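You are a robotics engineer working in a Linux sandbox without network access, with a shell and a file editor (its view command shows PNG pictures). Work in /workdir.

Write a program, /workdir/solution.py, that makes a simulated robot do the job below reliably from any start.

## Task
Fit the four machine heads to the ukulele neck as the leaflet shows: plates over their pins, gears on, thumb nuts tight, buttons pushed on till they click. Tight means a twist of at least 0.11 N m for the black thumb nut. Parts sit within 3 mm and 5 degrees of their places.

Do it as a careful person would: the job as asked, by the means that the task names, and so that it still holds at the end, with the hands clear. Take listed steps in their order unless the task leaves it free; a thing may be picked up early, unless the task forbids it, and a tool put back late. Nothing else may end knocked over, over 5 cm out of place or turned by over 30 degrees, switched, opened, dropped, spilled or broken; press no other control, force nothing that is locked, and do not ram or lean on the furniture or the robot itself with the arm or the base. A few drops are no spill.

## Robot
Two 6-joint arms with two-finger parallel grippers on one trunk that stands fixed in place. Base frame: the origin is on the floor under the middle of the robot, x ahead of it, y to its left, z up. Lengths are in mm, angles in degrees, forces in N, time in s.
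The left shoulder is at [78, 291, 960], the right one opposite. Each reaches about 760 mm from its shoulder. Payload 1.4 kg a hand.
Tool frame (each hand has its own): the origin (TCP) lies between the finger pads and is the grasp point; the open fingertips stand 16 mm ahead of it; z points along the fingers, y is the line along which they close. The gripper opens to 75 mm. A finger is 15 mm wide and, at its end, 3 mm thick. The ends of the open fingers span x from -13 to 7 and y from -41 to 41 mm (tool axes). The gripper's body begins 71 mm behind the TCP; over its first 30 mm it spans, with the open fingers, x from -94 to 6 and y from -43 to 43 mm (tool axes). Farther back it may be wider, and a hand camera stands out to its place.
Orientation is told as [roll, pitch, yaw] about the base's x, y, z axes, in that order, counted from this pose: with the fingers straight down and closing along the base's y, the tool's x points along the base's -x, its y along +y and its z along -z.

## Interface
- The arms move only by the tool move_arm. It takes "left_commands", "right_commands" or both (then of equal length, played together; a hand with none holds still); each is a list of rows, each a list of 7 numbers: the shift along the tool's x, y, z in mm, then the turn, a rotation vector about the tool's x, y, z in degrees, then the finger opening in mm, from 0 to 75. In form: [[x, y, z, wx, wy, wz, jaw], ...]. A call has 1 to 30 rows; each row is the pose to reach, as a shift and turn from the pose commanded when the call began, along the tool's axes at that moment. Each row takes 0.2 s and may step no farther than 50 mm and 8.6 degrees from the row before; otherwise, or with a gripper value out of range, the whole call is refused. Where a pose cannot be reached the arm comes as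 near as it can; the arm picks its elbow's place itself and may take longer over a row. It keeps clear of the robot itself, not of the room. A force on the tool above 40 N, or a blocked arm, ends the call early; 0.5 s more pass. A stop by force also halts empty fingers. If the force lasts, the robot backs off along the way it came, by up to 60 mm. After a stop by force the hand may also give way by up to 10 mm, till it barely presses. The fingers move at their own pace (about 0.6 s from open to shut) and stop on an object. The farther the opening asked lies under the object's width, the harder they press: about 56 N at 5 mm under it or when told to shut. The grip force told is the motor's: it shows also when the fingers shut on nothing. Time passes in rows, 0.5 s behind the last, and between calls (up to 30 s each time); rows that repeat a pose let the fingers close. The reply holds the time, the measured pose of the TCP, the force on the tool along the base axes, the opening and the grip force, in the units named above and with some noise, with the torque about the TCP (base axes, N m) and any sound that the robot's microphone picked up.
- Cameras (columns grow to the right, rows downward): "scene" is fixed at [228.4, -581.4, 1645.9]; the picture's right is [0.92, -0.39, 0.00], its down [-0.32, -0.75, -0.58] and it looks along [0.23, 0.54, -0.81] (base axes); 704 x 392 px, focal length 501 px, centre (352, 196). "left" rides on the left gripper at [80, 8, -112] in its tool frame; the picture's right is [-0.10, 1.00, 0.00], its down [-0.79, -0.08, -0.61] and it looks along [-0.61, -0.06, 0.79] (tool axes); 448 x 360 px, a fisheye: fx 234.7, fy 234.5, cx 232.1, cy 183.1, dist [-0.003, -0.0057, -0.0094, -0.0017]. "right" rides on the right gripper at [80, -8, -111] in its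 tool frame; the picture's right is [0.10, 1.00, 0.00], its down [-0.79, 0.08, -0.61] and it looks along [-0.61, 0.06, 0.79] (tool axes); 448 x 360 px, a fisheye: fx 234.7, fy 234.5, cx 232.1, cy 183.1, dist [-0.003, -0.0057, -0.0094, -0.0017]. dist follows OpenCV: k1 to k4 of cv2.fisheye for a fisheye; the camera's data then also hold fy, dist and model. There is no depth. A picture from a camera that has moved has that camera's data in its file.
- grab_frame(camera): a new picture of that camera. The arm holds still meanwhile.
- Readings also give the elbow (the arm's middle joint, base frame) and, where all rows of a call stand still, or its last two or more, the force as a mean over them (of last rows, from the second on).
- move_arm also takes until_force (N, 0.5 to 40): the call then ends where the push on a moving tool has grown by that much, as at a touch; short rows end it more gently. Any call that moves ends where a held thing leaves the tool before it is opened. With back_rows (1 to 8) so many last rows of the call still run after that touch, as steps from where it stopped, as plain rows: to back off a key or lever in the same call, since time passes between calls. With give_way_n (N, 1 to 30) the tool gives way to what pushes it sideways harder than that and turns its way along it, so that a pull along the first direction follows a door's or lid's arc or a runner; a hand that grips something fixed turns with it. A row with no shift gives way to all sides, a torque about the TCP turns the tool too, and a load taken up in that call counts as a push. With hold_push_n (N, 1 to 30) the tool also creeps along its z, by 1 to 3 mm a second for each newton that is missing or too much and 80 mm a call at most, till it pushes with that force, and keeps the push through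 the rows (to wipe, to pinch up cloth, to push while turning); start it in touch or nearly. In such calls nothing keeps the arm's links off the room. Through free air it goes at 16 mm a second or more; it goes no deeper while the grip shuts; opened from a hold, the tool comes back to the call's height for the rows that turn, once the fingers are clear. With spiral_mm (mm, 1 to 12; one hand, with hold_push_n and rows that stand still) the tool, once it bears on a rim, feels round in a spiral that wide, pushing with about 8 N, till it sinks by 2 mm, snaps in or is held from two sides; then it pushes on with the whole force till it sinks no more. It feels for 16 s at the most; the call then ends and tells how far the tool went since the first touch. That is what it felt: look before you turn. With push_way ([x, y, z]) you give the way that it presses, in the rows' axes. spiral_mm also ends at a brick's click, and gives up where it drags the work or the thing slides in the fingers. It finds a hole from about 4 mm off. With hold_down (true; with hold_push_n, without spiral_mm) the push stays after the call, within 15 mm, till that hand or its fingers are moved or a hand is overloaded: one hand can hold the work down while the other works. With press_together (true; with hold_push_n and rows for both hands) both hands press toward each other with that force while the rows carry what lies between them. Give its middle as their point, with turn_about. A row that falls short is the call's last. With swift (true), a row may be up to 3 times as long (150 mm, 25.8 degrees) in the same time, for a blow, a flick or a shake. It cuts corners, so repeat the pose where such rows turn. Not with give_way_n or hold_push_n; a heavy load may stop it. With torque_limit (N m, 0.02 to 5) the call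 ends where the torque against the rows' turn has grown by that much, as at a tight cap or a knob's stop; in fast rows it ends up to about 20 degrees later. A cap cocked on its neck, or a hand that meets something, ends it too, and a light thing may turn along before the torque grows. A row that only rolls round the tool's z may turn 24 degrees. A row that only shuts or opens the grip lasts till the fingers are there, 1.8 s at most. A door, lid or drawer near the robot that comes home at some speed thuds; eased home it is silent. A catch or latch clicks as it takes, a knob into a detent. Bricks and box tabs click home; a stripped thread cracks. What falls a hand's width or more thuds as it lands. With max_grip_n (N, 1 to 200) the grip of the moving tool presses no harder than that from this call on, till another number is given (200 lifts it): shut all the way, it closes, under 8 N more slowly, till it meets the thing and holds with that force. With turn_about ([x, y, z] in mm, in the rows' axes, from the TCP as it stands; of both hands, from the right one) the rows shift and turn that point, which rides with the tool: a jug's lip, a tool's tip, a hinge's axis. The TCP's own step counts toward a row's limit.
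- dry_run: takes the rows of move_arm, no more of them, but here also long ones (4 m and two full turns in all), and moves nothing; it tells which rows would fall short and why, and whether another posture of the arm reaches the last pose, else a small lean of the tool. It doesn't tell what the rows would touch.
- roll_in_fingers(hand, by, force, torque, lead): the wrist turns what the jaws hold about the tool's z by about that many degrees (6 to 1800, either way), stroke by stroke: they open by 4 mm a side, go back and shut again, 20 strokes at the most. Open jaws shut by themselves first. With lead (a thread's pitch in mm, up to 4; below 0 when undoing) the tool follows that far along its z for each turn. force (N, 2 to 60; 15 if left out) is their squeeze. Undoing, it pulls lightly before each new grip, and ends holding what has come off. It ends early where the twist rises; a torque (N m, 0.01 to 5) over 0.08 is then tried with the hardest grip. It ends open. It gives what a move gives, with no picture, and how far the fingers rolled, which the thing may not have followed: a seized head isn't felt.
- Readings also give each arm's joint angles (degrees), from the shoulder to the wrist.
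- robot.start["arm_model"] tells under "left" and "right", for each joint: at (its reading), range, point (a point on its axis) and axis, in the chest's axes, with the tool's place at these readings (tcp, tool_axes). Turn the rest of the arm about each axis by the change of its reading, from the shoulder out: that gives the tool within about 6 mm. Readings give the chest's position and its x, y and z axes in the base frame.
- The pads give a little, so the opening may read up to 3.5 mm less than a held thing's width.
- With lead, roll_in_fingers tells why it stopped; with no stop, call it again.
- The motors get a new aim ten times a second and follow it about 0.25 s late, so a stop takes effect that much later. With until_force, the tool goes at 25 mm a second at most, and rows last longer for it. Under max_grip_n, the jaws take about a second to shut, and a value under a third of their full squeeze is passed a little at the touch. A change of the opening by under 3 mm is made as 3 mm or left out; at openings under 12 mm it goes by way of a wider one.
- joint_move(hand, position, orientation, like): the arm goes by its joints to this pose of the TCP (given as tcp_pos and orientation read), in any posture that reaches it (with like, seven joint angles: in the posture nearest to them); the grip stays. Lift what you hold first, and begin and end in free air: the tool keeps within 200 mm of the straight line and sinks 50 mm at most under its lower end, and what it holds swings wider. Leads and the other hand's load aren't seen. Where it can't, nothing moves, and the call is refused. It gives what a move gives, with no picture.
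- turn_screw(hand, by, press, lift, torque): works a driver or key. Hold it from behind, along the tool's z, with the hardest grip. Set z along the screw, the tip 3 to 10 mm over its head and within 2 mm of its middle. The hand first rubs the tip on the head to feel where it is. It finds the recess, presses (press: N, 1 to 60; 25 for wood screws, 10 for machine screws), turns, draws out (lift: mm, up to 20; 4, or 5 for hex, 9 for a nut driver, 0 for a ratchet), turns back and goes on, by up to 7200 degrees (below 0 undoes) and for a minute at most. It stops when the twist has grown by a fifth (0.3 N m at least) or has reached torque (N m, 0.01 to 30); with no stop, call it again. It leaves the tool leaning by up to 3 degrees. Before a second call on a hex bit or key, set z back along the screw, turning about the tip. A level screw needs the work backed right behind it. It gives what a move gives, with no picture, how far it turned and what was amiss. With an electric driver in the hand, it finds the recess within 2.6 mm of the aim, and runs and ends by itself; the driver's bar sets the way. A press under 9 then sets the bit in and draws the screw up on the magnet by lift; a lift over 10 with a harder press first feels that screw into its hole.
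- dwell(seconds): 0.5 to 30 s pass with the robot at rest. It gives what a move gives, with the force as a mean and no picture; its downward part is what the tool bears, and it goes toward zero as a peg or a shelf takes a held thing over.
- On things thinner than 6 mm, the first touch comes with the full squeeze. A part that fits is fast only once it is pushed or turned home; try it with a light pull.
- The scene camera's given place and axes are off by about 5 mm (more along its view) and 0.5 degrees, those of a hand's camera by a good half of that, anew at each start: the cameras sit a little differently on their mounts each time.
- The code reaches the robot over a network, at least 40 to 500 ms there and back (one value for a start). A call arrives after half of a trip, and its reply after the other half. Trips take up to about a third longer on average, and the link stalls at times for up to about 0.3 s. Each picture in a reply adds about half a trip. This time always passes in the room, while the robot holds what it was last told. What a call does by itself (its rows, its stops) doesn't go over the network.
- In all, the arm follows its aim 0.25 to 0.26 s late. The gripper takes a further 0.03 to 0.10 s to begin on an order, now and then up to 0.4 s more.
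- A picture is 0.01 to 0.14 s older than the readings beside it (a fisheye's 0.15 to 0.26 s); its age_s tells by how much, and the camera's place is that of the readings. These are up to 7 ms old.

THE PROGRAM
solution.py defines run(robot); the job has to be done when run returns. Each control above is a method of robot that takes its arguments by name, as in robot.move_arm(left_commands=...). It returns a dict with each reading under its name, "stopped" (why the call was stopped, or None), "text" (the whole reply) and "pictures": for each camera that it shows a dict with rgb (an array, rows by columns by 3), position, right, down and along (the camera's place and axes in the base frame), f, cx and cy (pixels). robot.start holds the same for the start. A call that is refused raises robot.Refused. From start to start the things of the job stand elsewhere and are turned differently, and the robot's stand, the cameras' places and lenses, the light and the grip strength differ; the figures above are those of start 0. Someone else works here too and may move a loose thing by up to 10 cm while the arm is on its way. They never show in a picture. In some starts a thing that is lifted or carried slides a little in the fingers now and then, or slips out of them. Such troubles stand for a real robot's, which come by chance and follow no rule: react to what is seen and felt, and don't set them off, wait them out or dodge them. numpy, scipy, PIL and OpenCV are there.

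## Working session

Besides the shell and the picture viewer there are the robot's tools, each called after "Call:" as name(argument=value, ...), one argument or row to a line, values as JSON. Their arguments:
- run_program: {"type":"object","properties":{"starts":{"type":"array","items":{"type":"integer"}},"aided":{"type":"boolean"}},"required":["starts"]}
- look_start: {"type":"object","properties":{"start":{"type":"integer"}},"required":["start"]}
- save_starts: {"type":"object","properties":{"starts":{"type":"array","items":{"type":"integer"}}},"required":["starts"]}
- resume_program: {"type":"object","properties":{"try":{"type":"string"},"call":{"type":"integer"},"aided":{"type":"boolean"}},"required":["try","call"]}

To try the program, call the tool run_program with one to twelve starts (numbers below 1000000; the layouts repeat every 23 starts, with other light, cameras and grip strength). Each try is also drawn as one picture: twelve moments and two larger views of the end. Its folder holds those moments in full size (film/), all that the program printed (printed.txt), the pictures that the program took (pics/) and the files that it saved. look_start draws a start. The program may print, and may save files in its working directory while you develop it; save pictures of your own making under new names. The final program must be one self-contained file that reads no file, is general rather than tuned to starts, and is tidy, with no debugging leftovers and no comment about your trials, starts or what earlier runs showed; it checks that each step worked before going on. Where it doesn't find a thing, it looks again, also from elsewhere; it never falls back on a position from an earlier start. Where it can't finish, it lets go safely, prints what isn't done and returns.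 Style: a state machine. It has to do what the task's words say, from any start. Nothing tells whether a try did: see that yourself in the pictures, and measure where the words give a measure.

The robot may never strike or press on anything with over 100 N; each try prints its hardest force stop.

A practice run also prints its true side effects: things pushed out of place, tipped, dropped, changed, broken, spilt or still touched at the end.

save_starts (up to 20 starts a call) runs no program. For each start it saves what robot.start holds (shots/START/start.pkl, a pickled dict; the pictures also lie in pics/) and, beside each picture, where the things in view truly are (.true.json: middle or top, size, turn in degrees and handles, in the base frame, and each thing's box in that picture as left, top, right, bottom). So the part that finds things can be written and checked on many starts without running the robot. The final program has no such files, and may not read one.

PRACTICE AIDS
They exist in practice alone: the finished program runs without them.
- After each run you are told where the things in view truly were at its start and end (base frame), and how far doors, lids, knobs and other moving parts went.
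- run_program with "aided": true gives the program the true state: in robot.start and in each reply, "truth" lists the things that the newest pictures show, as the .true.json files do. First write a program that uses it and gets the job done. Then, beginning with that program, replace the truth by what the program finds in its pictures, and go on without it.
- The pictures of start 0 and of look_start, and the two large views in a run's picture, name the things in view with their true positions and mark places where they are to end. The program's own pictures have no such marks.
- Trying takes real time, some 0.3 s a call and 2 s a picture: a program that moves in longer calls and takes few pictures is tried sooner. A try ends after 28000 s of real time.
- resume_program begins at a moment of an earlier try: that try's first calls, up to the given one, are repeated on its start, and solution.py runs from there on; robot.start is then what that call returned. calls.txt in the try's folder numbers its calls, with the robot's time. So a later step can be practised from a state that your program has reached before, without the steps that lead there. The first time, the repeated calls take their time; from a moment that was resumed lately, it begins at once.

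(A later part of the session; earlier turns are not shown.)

```bash
cd /workdir && cat dev/src/60_arm.py dev/src/65_room.py dev/src/70_shop.py
```

```text
# -------------------------------------------------------------------------------------- motion

class Trouble(Exception):
    """A step did not go as meant."""


class Arm:
    """Sends one arm along joint postures and keeps track of the pose it was last told."""

    STEP_MM, STEP_DEGREES = 36, 6
    STIFFNESS = np.array([80, 80, 80, 10, 10, 10])  # N m per radian

    def __init__(self, robot, belief, side):
        self.robot, self.side = robot, side
        self.model = ArmModel(belief, robot.start, side)
        self.linkage = self.model.linkage
        self.reply = robot.start
        self.aim, self.settled = self.model.read, 0
        self.jaw = min(self.gap, 75)
        self.held = None

    @property
    def gap(self):
        return self.reply[self.side + "_finger_gap"]

    @property
    def force(self):
        return np.array(self.reply.get(self.side + "_mean force", self.reply[self.side + "_force"]))

    @property
    def torque(self):
        return np.array(self.reply[self.side + "_wrist_torque"])

    @property
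    def pose(self):
        return self.model.pose

    @property
    def aimed_joints(self):
        return self.linkage.joints(self.aim)

    def send(self, postures, jaws=None, **options):
        """Play one row per posture. Returns why the robot ended early, if it did."""
        poses = self.linkage.pose(np.clip(postures, self.linkage.limits[:, 0] + 1, self.linkage.limits[:, 1] - 1))
        jaws = np.broadcast_to(self.jaw if jaws is None else jaws, len(poses))
        while len(poses):
            twists = twist_of(inverse(self.aim) @ poses[:30])
            steps = np.linalg.norm(np.diff(twists, axis=0, prepend=0).reshape(-1, 2, 3), axis=2)
            allowed = (steps < np.array([49, 8.5]) * (1 + 2 * options.get("swift", 0))).all(1)
            count = int(np.cumprod(allowed & (np.linalg.norm(twists[:, 3:], axis=1) < 175)).sum())
            if count == 0:
                poses, jaws = np.r_[[self.aim @ twisted(twists[0] / 2)], poses], np.r_[jaws[0], jaws]
                continue
            rows = np.c_[twists[:count], np.clip(jaws[:count], 0, 75)].tolist()
            try:
                self.reply = self.robot.move_arm(**{self.side + "_commands": rows}, **options)
            except self.robot.Refused as refusal:
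                return str(refusal)
            ended = self.reply["stopped"] or next((key for key in self.reply if "out of reach" in key), None)
            self.aim, self.jaw = read_pose(self.reply, self.side) if ended else poses[count - 1], jaws[count - 1]
            self.model.note(self.reply, self.aim)
            if ended:
                self.settled = 0
                return ended
            poses, jaws = poses[count:], jaws[count:]
        return None

    def between(self, postures, step=STEP_MM):
        """Rows from the present aim through these postures."""
        rows = [self.aimed_joints]
        for goal in postures:
            if self.linkage.spare(goal) < -1:
                raise Trouble(f"the {self.side} arm does not reach there")
            poses = self.linkage.pose(np.linspace(rows[-1], goal, 13))
            twists = twist_of(inverse(poses[:-1]) @ poses[1:]) * 12
            need = max(np.linalg.norm(twists[:, :3], axis=1).max() / step,
                       np.linalg.norm(twists[:, 3:], axis=1).max() / self.STEP_DEGREES)
            rows += list(np.linspace(rows[-1], goal, int(need) + 2)[1:])
        return rows[1:]

    def strain(self, q, point, force, torque=(0, 0, 0)):
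        """How far beyond a posture to aim for a point of the tool to exert a force and a torque (N m)."""
        load = np.r_[np.degrees(force) / 1000, torque] @ self.linkage.jacobian(q, point)
        return np.degrees(load / self.STIFFNESS) * (1 + self.model.BENDING)

    def rocked(self, rows, point=TIP, count=9):
        """The rows with a rocking about a point of the tool that dies away at the last of them.

        It moves every joint beyond its friction, which so leaves the joints where they are aimed."""
        slope = self.linkage.jacobian(rows[0], point)
        turn = np.r_[0, 0, 0, carry(spin(2, rows[-1][0]), (0.95, 0.85, 0.5))]
        swing = np.linalg.solve(slope.T @ slope + 0.01 * np.eye(6), slope.T @ turn)
        rows = list(rows) + [rows[-1]] * count
        return [row + swing * min(left / count, 1) * (-1) ** left for left, row in zip(range(len(rows))[::-1], rows)]

    def play(self, rows, jaws=None, **options):
        ended = self.send(rows, jaws, **options)
        if ended:
            raise Trouble(f"the {self.side} arm ended early: {ended}")

    def move(self, postures, jaw=None, settle=False, step=STEP_MM):
        """Go through free air."""
        rows = self.between(postures, step)
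        self.play(rows + (self.rocked(rows[-1:]) if settle else []), jaw)
        if settle:
            self.settled += 1
            self.aim = self.aim @ twisted(twist_of(inverse(self.aim) @ self.model.read) / min(self.settled, 10))

    def glide(self, goal, point=TIP, force=(0, 0, 0), torque=(0, 0, 0), step=3):
        """Go a short way to a true pose and press there with a point of the tool."""
        q = self.model.joints_for(goal)
        rows = self.between([q], step)
        if np.any(force) or np.any(torque):
            rows += list(q + np.outer((0, 0, 0.3, 0.6, 1), self.strain(q, point, force, torque)))
        self.play(self.rocked(rows, point))

    def within_reach(self, pose):
        """The pose, leaned toward or away from the shoulder as little as the joints need."""
        tip, leans = carry(pose, TIP), span(24, 2)
        pivot = flat(*tip, bearing(tip - self.linkage.foot))
        poses = pivot @ spin(1, leans) @ inverse(pivot) @ pose
        return poses[np.argmax(np.minimum(self.linkage.spare(self.model.joints_for(poses)), 2) - np.abs(leans) / 100)]

    def lift(self, height, step=6):
        self.glide(self.within_reach(raised(self.pose, height)), step=step)

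    def seek(self, goal, point, force, reach, phase=0):
        """Press lightly with a point of the tool while it circles ever wider across the force."""
        across = np.linalg.svd(force[None])[2][1:]
        shares = np.r_[np.sqrt(np.arange(19) / 18), 0]
        angles = phase + 0.8 * np.arange(20)
        shifts = reach * shares[:, None] * np.c_[np.cos(angles), np.sin(angles)] @ across
        q = self.model.joints_for(frame(shifts) @ goal)
        q += self.strain(q[0], point, force)
        self.play(self.rocked(self.between(q[:1], 6) + list(q), point))

    def set_jaw(self, *openings):
        self.play([self.aimed_joints] * len(openings), openings)


# ----------------------------------------------------------------------------------- the room

def box_distance(points, low, high):
    over = np.maximum(np.subtract(low, points), points - high)
    return np.linalg.norm(np.maximum(over, 0), axis=-1) + np.minimum(over.max(-1), 0)


def hand_balls(gap):
    """Balls (x, y, z, radius) that cover the hand; the first eight are the fingers' ends."""
    ends = [(5.5, 1.5, 15, 1.5), (-3, 1.5, 15, 1.5), (4, 3, 0, 3), (-16, 2.5, 0, 3)]
    roots = [(1, 6, -20, 6), (-35, 5, -20, 6), (-3, 10, -42, 10), (-32, 9, -42, 10), (-62, 8, -42, 10),
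             (-5, 12, -62, 12), (-45, 12, -62, 12), (-83, 12, -62, 12)]
    fingers = [(x, way * (gap / 2 + y), z, r) for x, y, z, r in ends + roots for way in (-1, 1)]
    body = [(x, y, -86, 17) for x in (-10, -44, -78) for y in (-30, 30)]
    return np.array(fingers + body + [(-44, 0, -125, 34), (-44, 0, -170, 40), (30, 0, -140, 12), (86, 0, -119, 24)], float)


class Heights:
    """How high things stand on the bench, carved out of the views that show it bare.

    Shiny things mirror the bench in their flanks, so up to some height a top alone counts too."""

    CELL, CORNER, CELLS = 3.0, np.array([0.0, -750.0]), (310, 500)
    LEVELS = np.array([4, 12, 22, 33, 44, 54, 64, 74, 95, 130, 180, 240.0])
    SHINY = 75

    def __init__(self, shop):
        self.floor = shop.bench.pose[2, 3]
        self.cells = self.CORNER + self.CELL * grid(*map(np.arange, self.CELLS))
        standing = np.ones(len(self.cells), bool)
        self.layers = []
        for level in self.LEVELS:
            points = np.c_[self.cells, np.full(len(self.cells), self.floor + level)]
            seen, clear, bare = sum(view.votes(points[standing], shop) for view in shop.survey)
            if not self.layers:
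                self.bare = ((bare >= 1) & (bare >= 0.7 * seen)).reshape(self.CELLS)
                self.top = cv2.morphologyEx(self.bare.astype(np.uint8), cv2.MORPH_CLOSE, np.ones((15, 15), np.uint8)) > 0
            standing[standing] = (seen > 0) & (clear < 0.25 * seen)
            layer = standing.copy()
            if 20 < level < self.SHINY:
                layer[self.top.ravel()] |= self.floating(shop, points[self.top.ravel()])
            self.layers.append(cv2.morphologyEx(layer.reshape(self.CELLS).astype(np.uint8), cv2.MORPH_OPEN, np.ones((3, 3), np.uint8)))
        self.distances = None

    def floating(self, shop, points):
        """Which points hide the bench from several views and lie in front of it in hardly any."""
        seen = clear = hiding = 0
        for view in shop.survey:
            eye, votes = view.camera[:3, 3], view.votes(points, shop)
            behind = eye + (points - eye) * (eye[2] - self.floor) / (eye[2] - points[:, 2:])
            seen, clear, hiding = seen + votes[0], clear + votes[1], hiding + (votes[0] > votes[1]) * self.at(self.top, behind)
        return (hiding >= 2) & (seen >= 3) & (clear < 0.2 * seen)

    def leave_out(self, parts):
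        """Parts are kept track of one by one, so their places count as bare here."""
        for part in parts:
            near = np.linalg.norm(self.cells - part.middle[:2], axis=1) < part.shape.radius + 7
            self.bare |= near.reshape(self.CELLS)
            for layer in self.layers:
                layer[near.reshape(self.CELLS)] = 0
        self.distances = np.dstack([self.spread(1 - layer) for layer in self.layers])

    def spread(self, free):
        return np.minimum(cv2.distanceTransform(free.astype(np.uint8), cv2.DIST_L2, 5) * self.CELL, 300)

    def at(self, table, points):
        index = np.clip(np.round((points[..., :2] - self.CORNER) / self.CELL), 0, np.subtract(self.CELLS, 1)).astype(int)
        return table[index[..., 0], index[..., 1]]

    def distance(self, points):
        tops = self.floor + np.append(self.LEVELS[1:], 300)
        return np.hypot(self.at(self.distances, points), np.maximum(points[..., 2:] - tops, 0)).min(-1)


class View:
    """A picture with the readings that belong to it."""

    def __init__(self, picture, arm):
        self.picture, self.model, self.q = picture, arm.model, arm.model.q
        self.fingers = finger_shape(round(arm.gap, 1))

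    def cameras(self, x):
        return self.model.camera_poses(x, self.q)

    @property
    def camera(self):
        return self.cameras(self.model.belief.mean)

    def open_pixels(self):
        """Where the picture shows the room and not the hand."""
        pixels = grid(*map(np.arange, self.picture.size // 4)) * 4 + 1.5
        into = inverse(self.model.pose_at(self.q)) @ self.camera
        hidden = self.fingers.hides(into[:3, 3], carry(into, 400 * self.picture.rays(pixels)), 2.5)
        mask = (self.picture.shows(pixels) & ~hidden).reshape(self.picture.size // 4).T
        return cv2.resize(mask.astype(np.float32), self.picture.size.tolist(), interpolation=cv2.INTER_NEAREST)

    def colours(self, points):
        """The colours that the picture has at points of the room, and which of them it shows."""
        pixels = self.picture.project(carry(inverse(self.camera), points))
        return sample(self.picture.colour, pixels), sample(self.open_pixels, pixels) > 0.5

    def detail(self):
        """The picture's small dark and light marks."""
        bright = self.picture.colour[..., 2]
        marks = np.clip(cv2.GaussianBlur(bright, (0, 0), 1.2) - cv2.GaussianBlur(bright, (0, 0), 6), -0.2, 0.2)
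        return marks * cv2.erode(self.open_pixels, np.ones((13, 13), np.uint8))

    def unscreened(self, points, shop, beyond=1.0):
        """Which rays to the points, drawn out that many times, miss the platform, the neck and the leaflet."""
        eye = self.camera[:3, 3]
        free = np.ones(len(points), bool)
        for shape, pose in ((PLATFORM, np.eye(4)), (NECK, shop.neck.pose), (LEAFLET, shop.leaflet.pose)):
            into = inverse(pose)
            for solid in shape.body[:2]:
                free[free] = solid.entry(carry(into, eye), carry(into, points[free]), 6 if shape is LEAFLET else 2) > beyond
        return free

    def votes(self, points, shop):
        """For each point: seen; seen in front of the bench or the floor; seen in front of the bench."""
        colour, shown = self.colours(points)
        shown &= np.linalg.norm(points - self.camera[:3, 3], axis=1) < 650
        shown[shown] = self.unscreened(points[shown], shop, 3)
        bare = likeness("bench", colour) > 0.5
        floor = (colour[:, 0] > 0.1) & (colour[:, 1] > 0.15)
        return np.array([shown, shown & (bare | floor), shown & bare], int)


class Shop:
    """What is known about the bench and both arms, with the means to look and to move safely."""

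    def __init__(self, robot):
        self.robot, self.belief = robot, Filter()
        self.arms = [Arm(robot, self.belief, side) for side in SIDES]
        self.bench_colours = {side: np.array([0.2, 0.44, 4.8]) for side in SIDES}
        self.bench = self.neck = self.leaflet = self.heights = None
        self.parts, self.survey, self.fitted = [], [], set()
        self.random = np.random.default_rng(0)

    def other(self, arm):
        return self.arms[1 - self.arms.index(arm)]

    # ---- looking

    def look(self, arm):
        """Take a picture and set the hand's pose right by the neck, if it shows."""
        data = self.robot.grab_frame(camera=arm.side)["pictures"][arm.side]
        picture = Picture(data, self.bench_colours[arm.side])
        self.bench_colours[arm.side] = picture.bench_colour
        view = View(picture, arm)
        view.anchored = self.neck is not None and self.measure(view, self.neck, 0.45, 40)
        return view

    def tracker(self, view, shape, thing=None):
        into = inverse(view.camera)
        screens = [(view.fingers, into @ view.model.pose_at(view.q)), (PLATFORM, into)]
        screens += [(other.shape, into @ other.pose) for other in [self.neck, self.leaflet] + self.parts
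                    if other is not None and other is not thing]
        return Tracker(view.picture, shape, screens)

    def measure(self, view, thing, support=0.5, count=12, slack=None, shape=None):
        """Correct the estimates by a thing's outline. False if the picture doesn't bear it out.

        The slack tells how far the thing may have shifted since it was last seen."""
        shape = shape or (thing.shape if thing.parent is self.bench else LIFTED_SHAPES[thing.kind])
        return self.take_in(self.tracker(view, shape, thing), thing, support, count, slack,
                            lambda x: inverse(view.cameras(x)) @ thing.poses(x))

    def measure_fingers(self, view):
        return self.take_in(Tracker(view.picture, view.fingers, []), None, 0.6, 40, None,
                            lambda x: inverse(view.cameras(x)) @ view.model.true_poses(x, view.q))

    def take_in(self, tracker, thing, support, count, slack, function):
        expected, slope = self.belief.linearise(function)
        cov = slope @ self.belief.cov @ slope.T
        sighting, shifted = tracker.find(expected, cov), False
        if slack is not None:
            wide = cov + np.diag(np.square(slack))
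            other = tracker.find(expected, wide)
            shifted = other.support > sighting.support + 0.12 or (
                other.support > sighting.support - 0.03 and other.misfit(expected, wide) + 8 < other.misfit(expected, cov))
            if shifted:
                sighting, cov = other, wide
        off = twist_of(inverse(expected) @ sighting.pose)
        surprise = np.sqrt(off @ np.linalg.solve(cov + 1e-3 * np.eye(6), off))
        good = sighting.support >= support and sighting.count >= count and surprise < 7
        trace("sight", (thing.kind if thing else "fingers") + "*" * bool(shifted), tracker, sighting, off, cov, surprise, good)  # dev
        if good:
            if shifted:
                self.belief.loosen(thing, slack)
            self.belief.update(function, sighting.pose, sighting.information, sighting.pull)
        return good

    def note_touch(self, thing, point, base, level):
        """A point of a hand or of what it holds rests at a level of the bench's or the neck's frame."""
        def place(x):
            return frame(carry(inverse(base.poses(x)) @ thing.poses(x), point))

        seen = place(self.belief.mean)
        trace("touch", seen[2, 3] - level)  # dev
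        seen[2, 3] = level
        self.belief.update(place, seen, np.diag([0, 0, 1 / 0.4 ** 2, 0, 0, 0]), np.zeros(6))

    # ---- keeping clear

    def distances(self, points):
        """From points to the nearest obstacle but the arms, the bench's top, the neck and the loose parts."""
        found = [box_distance(points, PLATFORM.corners.min(0), PLATFORM.corners.max(0)) - 8]
        if self.leaflet is not None:
            local = carry(inverse(self.leaflet.pose @ spin(1, 30)), points)
            found.append(box_distance(local, (0, -210, -100), (150, 210, 297)))
        if self.heights is not None:
            found.append(self.heights.distance(points))
        return np.min(found, axis=0)

    def beside_neck(self, points):
        """How far points lie beside the neck and its cradle, seen from above."""
        local = carry(inverse(self.neck.pose), points)[..., :2]
        head = (local @ HEADSTOCK_SIDES[:, :2].T + HEADSTOCK_SIDES[:, 2]).max(-1)
        return np.minimum(head, box_distance(local, (-30, -400), (30, 90)))

    def from_neck(self, points, as_it_is):
        """From points to the bench, the neck and its posts, and to the shafts and buttons that it will have."""
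        local, beside = carry(inverse(self.neck.pose), points), self.beside_neck(points)
        over = local[..., 2] - 4 * (local[..., 1] < -100)
        found = [np.hypot(np.maximum(beside, 0), np.maximum(over, 0)) + np.minimum(np.maximum(beside, over), 0),
                 box_distance(local, (-36, -45, 0), (36, 45, 21)), local[..., 2] + NECK_HEIGHT]
        for seat in range(len(SEATS)):
            on_shaft = carry(inverse(SEATS[seat]), local) - (0, SHAFT_Y, SHAFT_Z)
            for kind, corners in (("plate", [(SHAFT_END, -6, -6), (0, 6, 6)]), ("button", [(-57, -14, -5), (-30, 14, 5)])):
                if not as_it_is or (kind, seat) in self.fitted:
                    found.append(box_distance(on_shaft, *corners))
        return np.min(found, axis=0)

    def clearance(self, arm, q, gap, skip=None, working=False, as_it_is=False):
        """The least room round the hand in each posture. At work, the fingers' ends may touch down."""
        balls = hand_balls(gap)
        if arm.held is not None and not working:
            load = carry(arm.held.seen_from(arm.model), box(*zip(arm.held.shape.corners.min(0), arm.held.shape.corners.max(0))))
            balls = np.vstack([balls, np.c_[load, np.zeros(8)]])
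        points = carry(arm.model.pose_at(q), balls[:, :3])
        room = self.distances(points)
        if not working:
            other = self.other(arm)
            elbow, wrist, tool = other.linkage.links(other.model.q)
            for ball in (*np.linspace(elbow[:3, 3], wrist[:3, 3], 4), *carry(tool, [(-44, 0, -150), (-44, 0, -50), (60, 0, -115)])):
                room = np.minimum(room, np.linalg.norm(points - ball, axis=-1) - 85)
        shoulder = carry(frame(arm.linkage.foot) @ spin(2, q[..., 0]), (arm.linkage.offset, 0, 0))
        elbow = arm.linkage.links(q)[0][..., :3, 3]
        for share, radius in ((-0.1, 75), (0.25, 55), (0.5, 50)):
            room = np.minimum(room, np.linalg.norm(points - (shoulder + share * (elbow - shoulder))[..., None, :], axis=-1) - radius)
        if self.neck is not None:
            below = self.from_neck(points, as_it_is)
            if working:
                ends = points[..., :8, :]
                below[..., :8] = np.where(ends[..., 2] > self.neck.pose[2, 3] - 5, 99, self.beside_neck(ends))
            room = np.minimum(room, below)
        for part in self.parts:
            if part is not skip and part is not arm.held and part.parent is self.bench:
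                local = carry(inverse(part.pose), points)
                room = np.minimum(room, box_distance(local, part.shape.corners.min(0), part.shape.corners.max(0)))
        return (room - balls[:, 3]).min(-1)

    def travel(self, arm, goal, jaw=None, settle=True):
        """Go to a true pose of the hand, rising and drawing in as far as the way needs."""
        if self.clearance(arm, arm.model.q, arm.gap) < 2:
            arm.lift(25)
        start, end = arm.aimed_joints, arm.model.joints_for(arm.within_reach(goal))
        gap = max(arm.gap, jaw or 0)
        need = min(22.0, self.clearance(arm, np.array([start, end]), gap).min() - 1.5)
        routes = []
        for rise, draw in itertools.product((0, 30, 60, 100, 150, 220), (0, 40, 100)):
            top = min(arm.pose[2, 3], goal[2, 3]) + rise
            vias = [self.drawn_in(arm, q, top, draw) for q in (start, end)]
            stops = [start, *vias, end]
            route = np.concatenate([np.linspace(a, b, count) for a, b, count in zip(stops, stops[1:], (5, 24, 5))])
            if arm.linkage.spare(route).min() > min(3, arm.linkage.spare(np.array([start, end])).min() - 0.1):
                room = self.clearance(arm, route, gap)
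                short = max(need - room.min(), 0) + max(22 - room[9:-9].min(), 0) * ramp(np.abs(end - start).max(), 5, 12)
                routes.append((30 * short + rise + draw, stops[1:]))
                if short == 0 and draw == 0:
                    break
        if not routes:
            raise Trouble("no way leads there")
        arm.move(min(routes, key=lambda route: route[0])[1], jaw, settle)

    @staticmethod
    def drawn_in(arm, q, top, draw):
        pose = arm.linkage.pose(q)
        pose[:2, 3] -= draw * unit(pose[:2, 3] - arm.linkage.foot[:2])
        pose[2, 3] += max(top - arm.model.pose_at(q)[2, 3], 0)
        return arm.linkage.joints(pose)

    def park(self, arm):
        swing = 12 * np.sign(arm.linkage.foot[1])
        goal = lookout(arm, swing, 240, 50, 0)
        if np.linalg.norm(arm.pose[:3, 3] - goal[:3, 3]) > 30:
            self.travel(arm, goal, settle=False)


def hand_pose(place, heading, tilt, point=TIP):
    """The hand with a point of it at a place, the fingers leaning toward a heading and closing level."""
    return frame(place) @ spin(2, heading) @ spin(1, 180 - np.asarray(tilt, float)) @ frame(-np.asarray(point))


def lookout(arm, swing, out, up, tilt, turn=0):
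    """A pose told from the arm's own shoulder."""
    place = carry(frame(arm.linkage.foot) @ spin(2, swing) @ frame(np.stack(np.broadcast_arrays(out, 0, up), -1)), (0, 0, 0))
    return hand_pose(place, np.add(swing, turn), tilt, (0, 0, 0))
```

```bash
cd /workdir && cat dev/src/73_parts.py dev/src/75_survey.py dev/src/80_grasp.py
```

```text
# ------------------------------------------------------------------------------- finding parts

@dataclass
class Find:
    """A part that the pictures show on the bench."""
    kind: str
    pose: np.ndarray
    support: float
    snugness: float = 0.0

    @property
    def middle(self):
        return carry(self.pose, SHAPES[self.kind].middle)


# For each kind: the radius that it fills on the bench and the ring round it that it leaves free.
BLOBS = {"plate": (14, 30, 36), "gear": (9, 16, 21), "nut": (7, 14, 19), "button": (10, 18, 23)}


def blobs(shop, views, kind, centre, reach):
    """Places on the bench where the views have a patch of this kind's colour and size, best first."""
    steps = span(reach + 40, 2.0)
    cells = grid(centre[0] + steps, centre[1] + steps, [shop.bench.pose[2, 3] + (2 if kind == "plate" else 5)])
    total, count = np.zeros((2, len(cells)), np.float32)
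    for view in views:
        near = np.flatnonzero(np.linalg.norm(cells - view.camera[:3, 3], axis=1) < 600)
        colour, shown = view.colours(cells[near])
        weight = shown * view.unscreened(cells[near], shop) * (300 / np.linalg.norm(cells[near] - view.camera[:3, 3], axis=1)) ** 4
        if kind == "plate":
            total[near] += weight * (1 - likeness("bench", colour)) * ramp(colour[:, 1], 0.08, -0.02)
        else:
            total[near] += weight * likeness(SHAPES[kind].solids[0].material, colour)
        count[near] += weight
    share = (total / (count + 0.01)).reshape(len(steps), -1)
    inner, low, high = BLOBS[kind]
    radii = np.linalg.norm(grid(span(high, 2.0), span(high, 2.0)), axis=1).reshape(len(span(high, 2.0)), -1)
    disc, ring = radii <= inner, (radii >= low) & (radii <= high)
    merit = cv2.filter2D(share, -1, (disc / disc.sum() - ring / ring.sum()).astype(np.float32))
    peaks = np.flatnonzero((merit > 0.4) & (merit == cv2.dilate(merit, np.ones((inner + 1, inner + 1), np.uint8))))
    peaks = peaks[(np.abs(cells[peaks, :2] - centre[:2]).max(1) <= reach) & (shop.beside_neck(cells[peaks]) > 2)]
    return cells[peaks[np.argsort(-merit.ravel()[peaks])][:14]]


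def identify(shop, views, kind, place, skip=None):
    """Fit a kind's shape near a place in the nearest views that show it."""
    shape = SHAPES[kind]
    views = [view for view in views if view.colours(place[None])[1][0] and view.unscreened(place[None], shop)[0]]
    views = sorted(views, key=lambda view: np.linalg.norm(view.camera[:3, 3] - place))[:4]
    trackers = [(shop.tracker(view, shape, skip), inverse(view.camera)) for view in views]
    shifts = np.pad(grid(span(5, 1.7), span(5, 1.7)), ((0, 0), (0, 4)))
    trials = []
    for yaw in range(0, 360, 10) if kind in ("plate", "button") else [0]:
        pose = flat(*place[:2], shop.bench.pose[2, 3], yaw)
        merit = sum((tracker.scores(into @ pose, shifts, 2.0) for tracker, into in trackers[:2]), np.zeros(len(shifts)))
        trials.append((merit.max(), pose @ twisted(shifts[merit.argmax()])))
    finds = []
    for _, pose in sorted(trials, key=lambda trial: -trial[0])[:5]:
        cov = np.diag(np.square([2.5, 2.5, 0.5, 0.1, 0.1, 8 if len(trials) > 1 else 0]))
        sightings = [(tracker.fit(into @ pose, into @ pose, cov, (3, 2, 1.5)), into) for tracker, into in trackers]
        sightings = [(sighting, inverse(into) @ sighting.pose) for sighting, into in sightings if sighting.count >= 12]
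        if sightings:
            weights = np.array([sighting.count for sighting, _ in sightings]) ** 2
            twist = np.average([twist_of(inverse(pose) @ seen) for _, seen in sightings], axis=0, weights=weights)
            marks = np.average([(sighting.support, sighting.snugness) for sighting, _ in sightings], axis=0, weights=weights)
            finds.append(Find(kind, pose @ twisted(twist * (1, 1, 0, 0, 0, 1)), *marks))
    return max(finds, key=lambda find: find.snugness, default=Find(kind, flat(*place), 0.0))


def detect(shop, views, kinds, centre, reach, skip=None):
    """The parts that the views show round a place, the surest first, no two in one spot."""
    finds = [identify(shop, views, kind, place, skip) for kind in kinds for place in blobs(shop, views, kind, centre, reach)]
    kept = []
    for find in sorted(finds, key=lambda find: -find.support):
        if find.support > 0.3 and all(np.linalg.norm(find.middle - other.middle) > 22 for other in kept):
            kept.append(find)
    return kept


# -------------------------------------------------------------------------------------- survey

def find_neck(shop):
    """Look about from high up and match the neck's shape to the mahogany that shows."""
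    views = []
    for inward, turn in ((-5, 0), (30, 10), (10, -35), (25, 45)):
        for arm in shop.arms:
            way = -np.sign(arm.linkage.foot[1])
            shop.travel(arm, lookout(arm, way * inward, 250, 50, 18, way * turn), 75)
            views.append(shop.look(arm))
            shop.measure_fingers(views[-1])
        if len(views) >= 4:
            merit, x, y, z, yaw = max(match_neck(views, z) for z in arm.linkage.foot[2] - np.arange(120, 241, 30))
            trace("neck", merit, x, y, z, yaw)  # dev
            if merit > 0.4:
                shop.bench = Thing(shop.belief, "bench", None, None, flat(0, 0, z - NECK_HEIGHT), [0, 0, 25, 0, 0, 0])
                shop.neck = Thing(shop.belief, "neck", NECK, shop.bench, flat(x, y, NECK_HEIGHT, yaw), [25, 25, 0.2, 0.05, 0.05, 5])
                return views
    raise Trouble("the neck is not to be seen")


def match_neck(views, z):
    cells = grid(np.arange(100, 900, 6), np.arange(-700, 700, 6), [z])
    total, count = np.zeros((2, len(cells)), np.float32)
    for view in views:
        colour, shown = view.colours(cells)
        weight = shown / np.linalg.norm(cells - view.camera[:3, 3], axis=1) ** 4 * 400 ** 4
        total += weight * likeness("wood", colour) * ramp(colour[:, 1], 0.25, 0.15)
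        count += weight
    wood = (total / (count + 0.05)).reshape(134, 234)
    best = []
    for yaw in range(-90, 91, 5):
        stencil = np.zeros((121, 121), np.uint8)
        for outline in (HEADSTOCK, grid((-22, 22), (-330, -100))[[0, 1, 3, 2]]):
            corners = carry(spin(2, yaw), np.c_[outline, 0 * outline[:, 0]])[:, 1::-1] / 6 + 60
            cv2.fillConvexPoly(stencil, cv2.convexHull(np.round(corners).astype(np.int32)), 1)
        rim = cv2.dilate(stencil, np.ones((11, 11), np.uint8)) - stencil
        merit = cv2.filter2D(wood, -1, (stencil / stencil.sum() - rim / rim.sum()).astype(np.float32), borderType=cv2.BORDER_CONSTANT)
        best.append((merit.max(), *cells[merit.argmax()], yaw))
    return max(best)


def find_leaflet(shop):
    """Find the plane behind the neck in which all views agree on the leaflet's print, then its edges."""
    def poses(options):
        return shop.neck.pose @ frame(np.c_[options[:, :2], np.full(len(options), -NECK_HEIGHT)]) @ spin(2, options[:, 2])

    def best(options, count):
        marks = (np.array([sample(view.detail, view.picture.project(carry(into @ pose, sheet))) for view, into in views])
                 for pose in poses(options))
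        return options[np.argsort([(mark ** 2).sum() - (mark.sum(0) ** 2).sum() for mark in marks])[:count]]

    views = [(view, inverse(view.camera)) for view in shop.survey]
    sheet = carry(spin(1, 30), grid([0], span(220, 6), np.arange(70, 290, 6)))
    coarse = best(grid(np.arange(25, 200, 6), [-110], span(22, 2)), 5)
    middle = poses(best(np.vstack([option + grid(span(4, 1.4), [0], span(1.2, 0.6)) for option in coarse]), 1))[0]
    twists = np.outer(span(180, 3), np.eye(6)[1])
    merit = sum(shop.tracker(view, LEAFLET, shop.leaflet).sparse_scores(into @ middle, twists) for view, into in views)
    local = inverse(shop.bench.pose) @ middle @ twisted(twists[np.argmax(merit)])
    shop.leaflet = Thing(shop.belief, "leaflet", LEAFLET, shop.bench, local, [2, 3, 0, 0, 0, 0.5])
    trace("leaflet", twist_of(shop.leaflet.seen_from(shop.neck)), merit.max())  # dev


def viewpoints(shop, arm, target, distances, lowest):
    """Postures, clear of everything, from which the camera has the target well in view."""
    options = grid(distances, span(105, 15), np.arange(-20, 41, 10))
    gaze = unit(np.array([0, -0.28, 1.0]))
    points = carry(arm.model.mount, options[:, :1] * gaze)
    poses = hand_pose(target, bearing(target - arm.linkage.foot) + options[:, 1], options[:, 2], points)
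    q = arm.model.joints_for(poses)
    tips = carry(poses, TIP)
    fit = (arm.linkage.spare(q) > 6) & (tips[:, 2] > shop.bench.pose[2, 3] + lowest)
    fit[fit] = shop.clearance(arm, q[fit], 75) > 25
    return poses[fit], options[fit]


def calibrate(shop, arm, distances, lowest, count):
    """See the headstock from postures that differ as much as they can."""
    taken, seen = [], 0
    for _ in range(count + 2):
        poses, options = viewpoints(shop, arm, shop.neck.pose[:3, 3], distances, lowest)
        if seen == count or not len(poses):
            break
        marks = options / (60, 60, 18)
        if taken:
            merit = np.linalg.norm(marks[:, None] - taken, axis=2).min(1) - 0.5 * marks[:, 0] - 0.3 * np.abs(marks[:, 1])
        else:
            merit = -np.abs(marks[:, 1]) - 0.5 * marks[:, 0]
        taken.append(marks[merit.argmax()])
        shop.travel(arm, poses[merit.argmax()], 75)
        view = shop.look(arm)
        shop.survey.append(view)
        seen += view.anchored
    return seen


def cover(shop, arm, cells, wanted, count, height=190):
    """Take the views that show most of the cells; wanted tells how many more views each needs."""
    options = grid(span(75, 15), np.arange(200, 481, 40), (-15, 0, 15), span(80, 40))
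    poses = lookout(arm, options[:, 0], options[:, 1], shop.bench.pose[2, 3] + height - arm.linkage.foot[2], options[:, 2], options[:, 3])
    q = arm.model.joints_for(poses)
    local = carry(inverse(shop.neck.pose) @ poses, (0, 0, 0))
    fit = (arm.linkage.spare(q) > 6) & (np.abs(local[:, 1]) < 330) & (local[:, 0] < 40)
    fit[fit] = shop.clearance(arm, q[fit], 75) > 30
    poses, sample_view = poses[fit], next(view for view in shop.survey if view.model is arm.model)
    worth = []
    for camera in poses @ arm.model.mount:
        shown = sample(sample_view.open_pixels, sample_view.picture.project(carry(inverse(camera), cells))) > 0.5
        for shape, pose in ((PLATFORM, np.eye(4)), (NECK, shop.neck.pose), (LEAFLET, shop.leaflet.pose)):
            into = inverse(pose)
            shown[shown] = shape.solids[0].entry(carry(into, camera[:3, 3]), carry(into, cells[shown]), 15) > 1
        worth.append(shown * ramp(np.linalg.norm(cells - camera[:3, 3], axis=1), 560, 380))
    worth, views = np.array(worth), []
    for _ in range(count * (len(poses) > 0)):
        gains = worth @ np.maximum(wanted, 0) ** 2
        best = gains.argmax()
        if gains[best] < 0.02 * len(cells):
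            break
        wanted -= worth[best]
        shop.travel(arm, poses[best], 75)
        views.append(shop.look(arm))
        worth[np.linalg.norm((poses @ arm.model.mount - poses[best] @ arm.model.mount)[:, :3, 3], axis=1) < 60] = 0
    return views


def bench_cells(shop):
    """Points all over the part of the bench that the arms can get at."""
    cells = carry(shop.neck.pose, grid(np.arange(-320, 281, 30), np.arange(-440, 441, 30), [4 - NECK_HEIGHT]))
    reach = np.min([np.linalg.norm(cells[:, :2] - arm.linkage.foot[:2], axis=1) for arm in shop.arms], axis=0)
    return cells[(reach < 760) & (shop.distances(cells) > 0)]


def survey(shop):
    lookouts = find_neck(shop)
    shop.survey = []
    arms = sorted(shop.arms, key=lambda arm: np.linalg.norm(arm.linkage.foot - shop.neck.pose[:3, 3]))
    for arm in arms:
        shop.park(shop.other(arm))
        if not calibrate(shop, arm, (260, 320, 400, 500), 190, 3):
            raise Trouble(f"the {arm.side} camera does not make out the headstock")
    shop.survey += lookouts
    find_leaflet(shop)
    cells = bench_cells(shop)
    wanted = np.full(len(cells), 3.0)
    for arm in arms[::-1]:
        shop.park(shop.other(arm))
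        calibrate(shop, arm, (180, 220), 95, 2)
        shop.survey += cover(shop, arm, cells, wanted, 5)
    find_leaflet(shop)
    shop.heights = Heights(shop)
    shop.heights.leave_out([])


# ------------------------------------------------------------------------------------- grasps

@dataclass(frozen=True)
class Kind:
    """How a kind of part is held, and where it ends in the frame of its seat."""
    name: str
    pinch: tuple  # where the pads take it, and the height of their lowest corner
    top: tuple  # where a fingertip can slide it
    width: float
    opening: float
    is_round: bool
    home: tuple
    entry: tuple  # from its home to where the fitting begins
    stages: tuple = ()  # on the way down its post: the height to reach, the margin and the push
    rest: float = 0  # how high over its home it comes to rest


KINDS = {
    "plate": Kind("machine head plate", (0, SHAFT_Y, PLATE_THICKNESS), (0, 5, PLATE_THICKNESS), 8, 18, False, (0, 0, 0), (0, 0, 22),
                  ((13, 2.5, 0), (0, 1.3, 4))),
    "gear": Kind("brass gear", (0, 0, 2), (0, 0, 8), 24, 38, True, (0, 0, PLATE_THICKNESS), (0, 0, 20),
                 ((11, 2.5, 0), (5, 1.8, 3))),
    "nut": Kind("thumb nut", (0, 0, 2), (0, 0, 10), 18, 32, True, (0, 0, PLATE_THICKNESS + 8), (0, 0, 11),
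                ((6, 1.0, 3),), 6.2),
    "button": Kind("tuning button", (-1, 0, 0), (0, 0, 9), 27.5, 41, False, (-43.5, SHAFT_Y, SHAFT_Z - 4.5), (-15, 0, 0)),
}
TILTS = np.arange(-30, 46, 5.0)
HEADINGS = np.arange(0, 360, 15.0)
HOVER = 35


def grip_pose(place, heading, tilt):
    """The hand with its pads over a place and their lowest corner at its height."""
    pinch = np.stack(np.broadcast_arrays(np.interp(tilt, (0, 45), (-0.8, 2)), 0, 12), -1)
    pose = hand_pose(place, heading, tilt, pinch)
    pose[..., 2, 3] += np.asarray(place)[..., 2] - carry(pose, TOES)[..., 2].min(-1)
    return pose


@dataclass
class Grasp:
    """An arm, with the hand's heading told from the part's x axis, and its tilt."""
    arm: Arm
    turn: float
    tilt: float

    def pose(self, kind, pose):
        return grip_pose(carry(pose, KINDS[kind].pinch), yaw_of(pose) + self.turn, self.tilt)


def awkwardness(shop, arm, ways, opening, skip=None, as_it_is=False):
    """What speaks against each way, a list of the hand's poses; infinite where it can't be taken."""
    q = arm.model.joints_for(np.array(ways))
    spare = arm.linkage.spare(q).min(0)
    cost = np.full(spare.shape, np.inf)
    fit = spare > 4.5
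    if fit.any():
        room = shop.clearance(arm, q[:, fit], opening, skip, True, as_it_is).min(0)
        cost[fit] = np.where(room > 1, 20 / np.clip(room, 1, 15) + 20 / np.minimum(spare[fit] - 3, 25), np.inf)
    return cost


def grasp_costs(shop, kind, poses, turns, skip=None, entry=(0, 0, 0)):
    """The costs of holding a part at these poses, over arm, pose, turn and tilt."""
    places = carry(poses, KINDS[kind].pinch)[:, None, None]
    hands = grip_pose(places, (yaw_of(poses)[:, None] + turns)[..., None], TILTS)
    before = frame(poses[:, :3, :3] @ np.array(entry, float))[:, None, None] @ hands
    ways = [hands, raised(before, HOVER if entry[2] == 0 else 10)] + [before] * bool(entry[0])
    taste = np.abs(TILTS - 8) / 12
    return np.array([awkwardness(shop, arm, ways, KINDS[kind].opening, skip) + taste for arm in shop.arms])


def free_spots(shop, part):
    """Bare places on the bench, well apart, where a part can be set down."""
    heights = shop.heights
    room = heights.spread(heights.bare).ravel()
    for other in shop.parts:
        if other is not part and other.parent is shop.bench:
            room = np.minimum(room, np.linalg.norm(heights.cells - other.middle[:2], axis=1) - other.shape.radius)
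    room = np.minimum(room, shop.beside_neck(np.c_[heights.cells, np.zeros(len(room))]) - 15)
    reach = np.array([np.linalg.norm(heights.cells - arm.linkage.foot[:2], axis=1) for arm in shop.arms])
    merit = np.minimum(room, part.shape.radius + 25) - 0.08 * np.abs(reach - 390).min(0) - 0.03 * reach.max(0)
    merit[room < part.shape.radius + 6] = -np.inf
    spots = []
    while len(spots) < 10 and np.isfinite(merit.max()):
        spots.append(heights.cells[merit.argmax()])
        merit[np.linalg.norm(heights.cells - spots[-1], axis=1) < 55] = -np.inf
    return np.array(spots).reshape(-1, 2)


def spot_poses(shop, part, spots, options):
    """The part's poses for options of (the spot's number, yaw)."""
    centres = np.c_[spots[options[:, 0].astype(int)], np.full(len(options), shop.bench.pose[2, 3])]
    return frame(centres) @ spin(2, options[:, 1]) @ flat(*-part.shape.middle[:2])


@dataclass
class Plan:
    """How to take a part, and the level pose to bring it to: its home, or a stop on the bench."""
    grasp: Grasp
    goal: np.ndarray
    direct: bool
    cost: float


def plan_move(shop, part, home, stops=True, whim=0):
    """The cheapest grasp that gets a part home, if need be by setting it down and taking it anew.

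    A whim varies the choice, so that what has failed isn't tried in just the same way."""
    kind = KINDS[part.kind]
    turns = HEADINGS if kind.is_round else np.array([0.0, 180.0])

    def by_hold(costs):
        """A round part is held alike from every heading."""
        return costs.min(2, keepdims=True) if kind.is_round else costs

    taking = grasp_costs(shop, part.kind, part.pose[None], turns, part)
    taking += int(whim) * shop.random.uniform(0, 1, taking.shape)
    fitting = grasp_costs(shop, part.kind, home[None], turns, part, kind.entry)
    goals, ending, onward = home[None], fitting, np.zeros(1)
    if stops and np.isfinite(taking.min()) and (taking + by_hold(fitting)).min() > 16:
        spots = free_spots(shop, part)
        options = grid(np.arange(len(spots)), [0] if kind.is_round else HEADINGS)
        poses = spot_poses(shop, part, spots, options)
        resting = grasp_costs(shop, part.kind, poses, turns, part)
        holds, rest = by_hold(resting), by_hold(fitting)
        for _ in range(2):
            after = (holds + rest).min((0, 2, 3)) + 4
            rest = np.minimum(rest, (holds + after[:, None, None]).min(1, keepdims=True, initial=np.inf))
        goals, ending, onward = np.concatenate([goals, poses]), np.concatenate([fitting, resting], 1), np.append(0, after)
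    total = taking + by_hold(ending) + onward[:, None, None]
    side, goal, turn, tilt = np.unravel_index(total.argmin(), total.shape)
    swivel = turns[ending[side, goal, :, tilt].argmin()] - turns[turn] if kind.is_round else 0
    return Plan(Grasp(shop.arms[side], turns[turn], TILTS[tilt]), goals[goal] @ spin(2, swivel), goal == 0, total.min())
```

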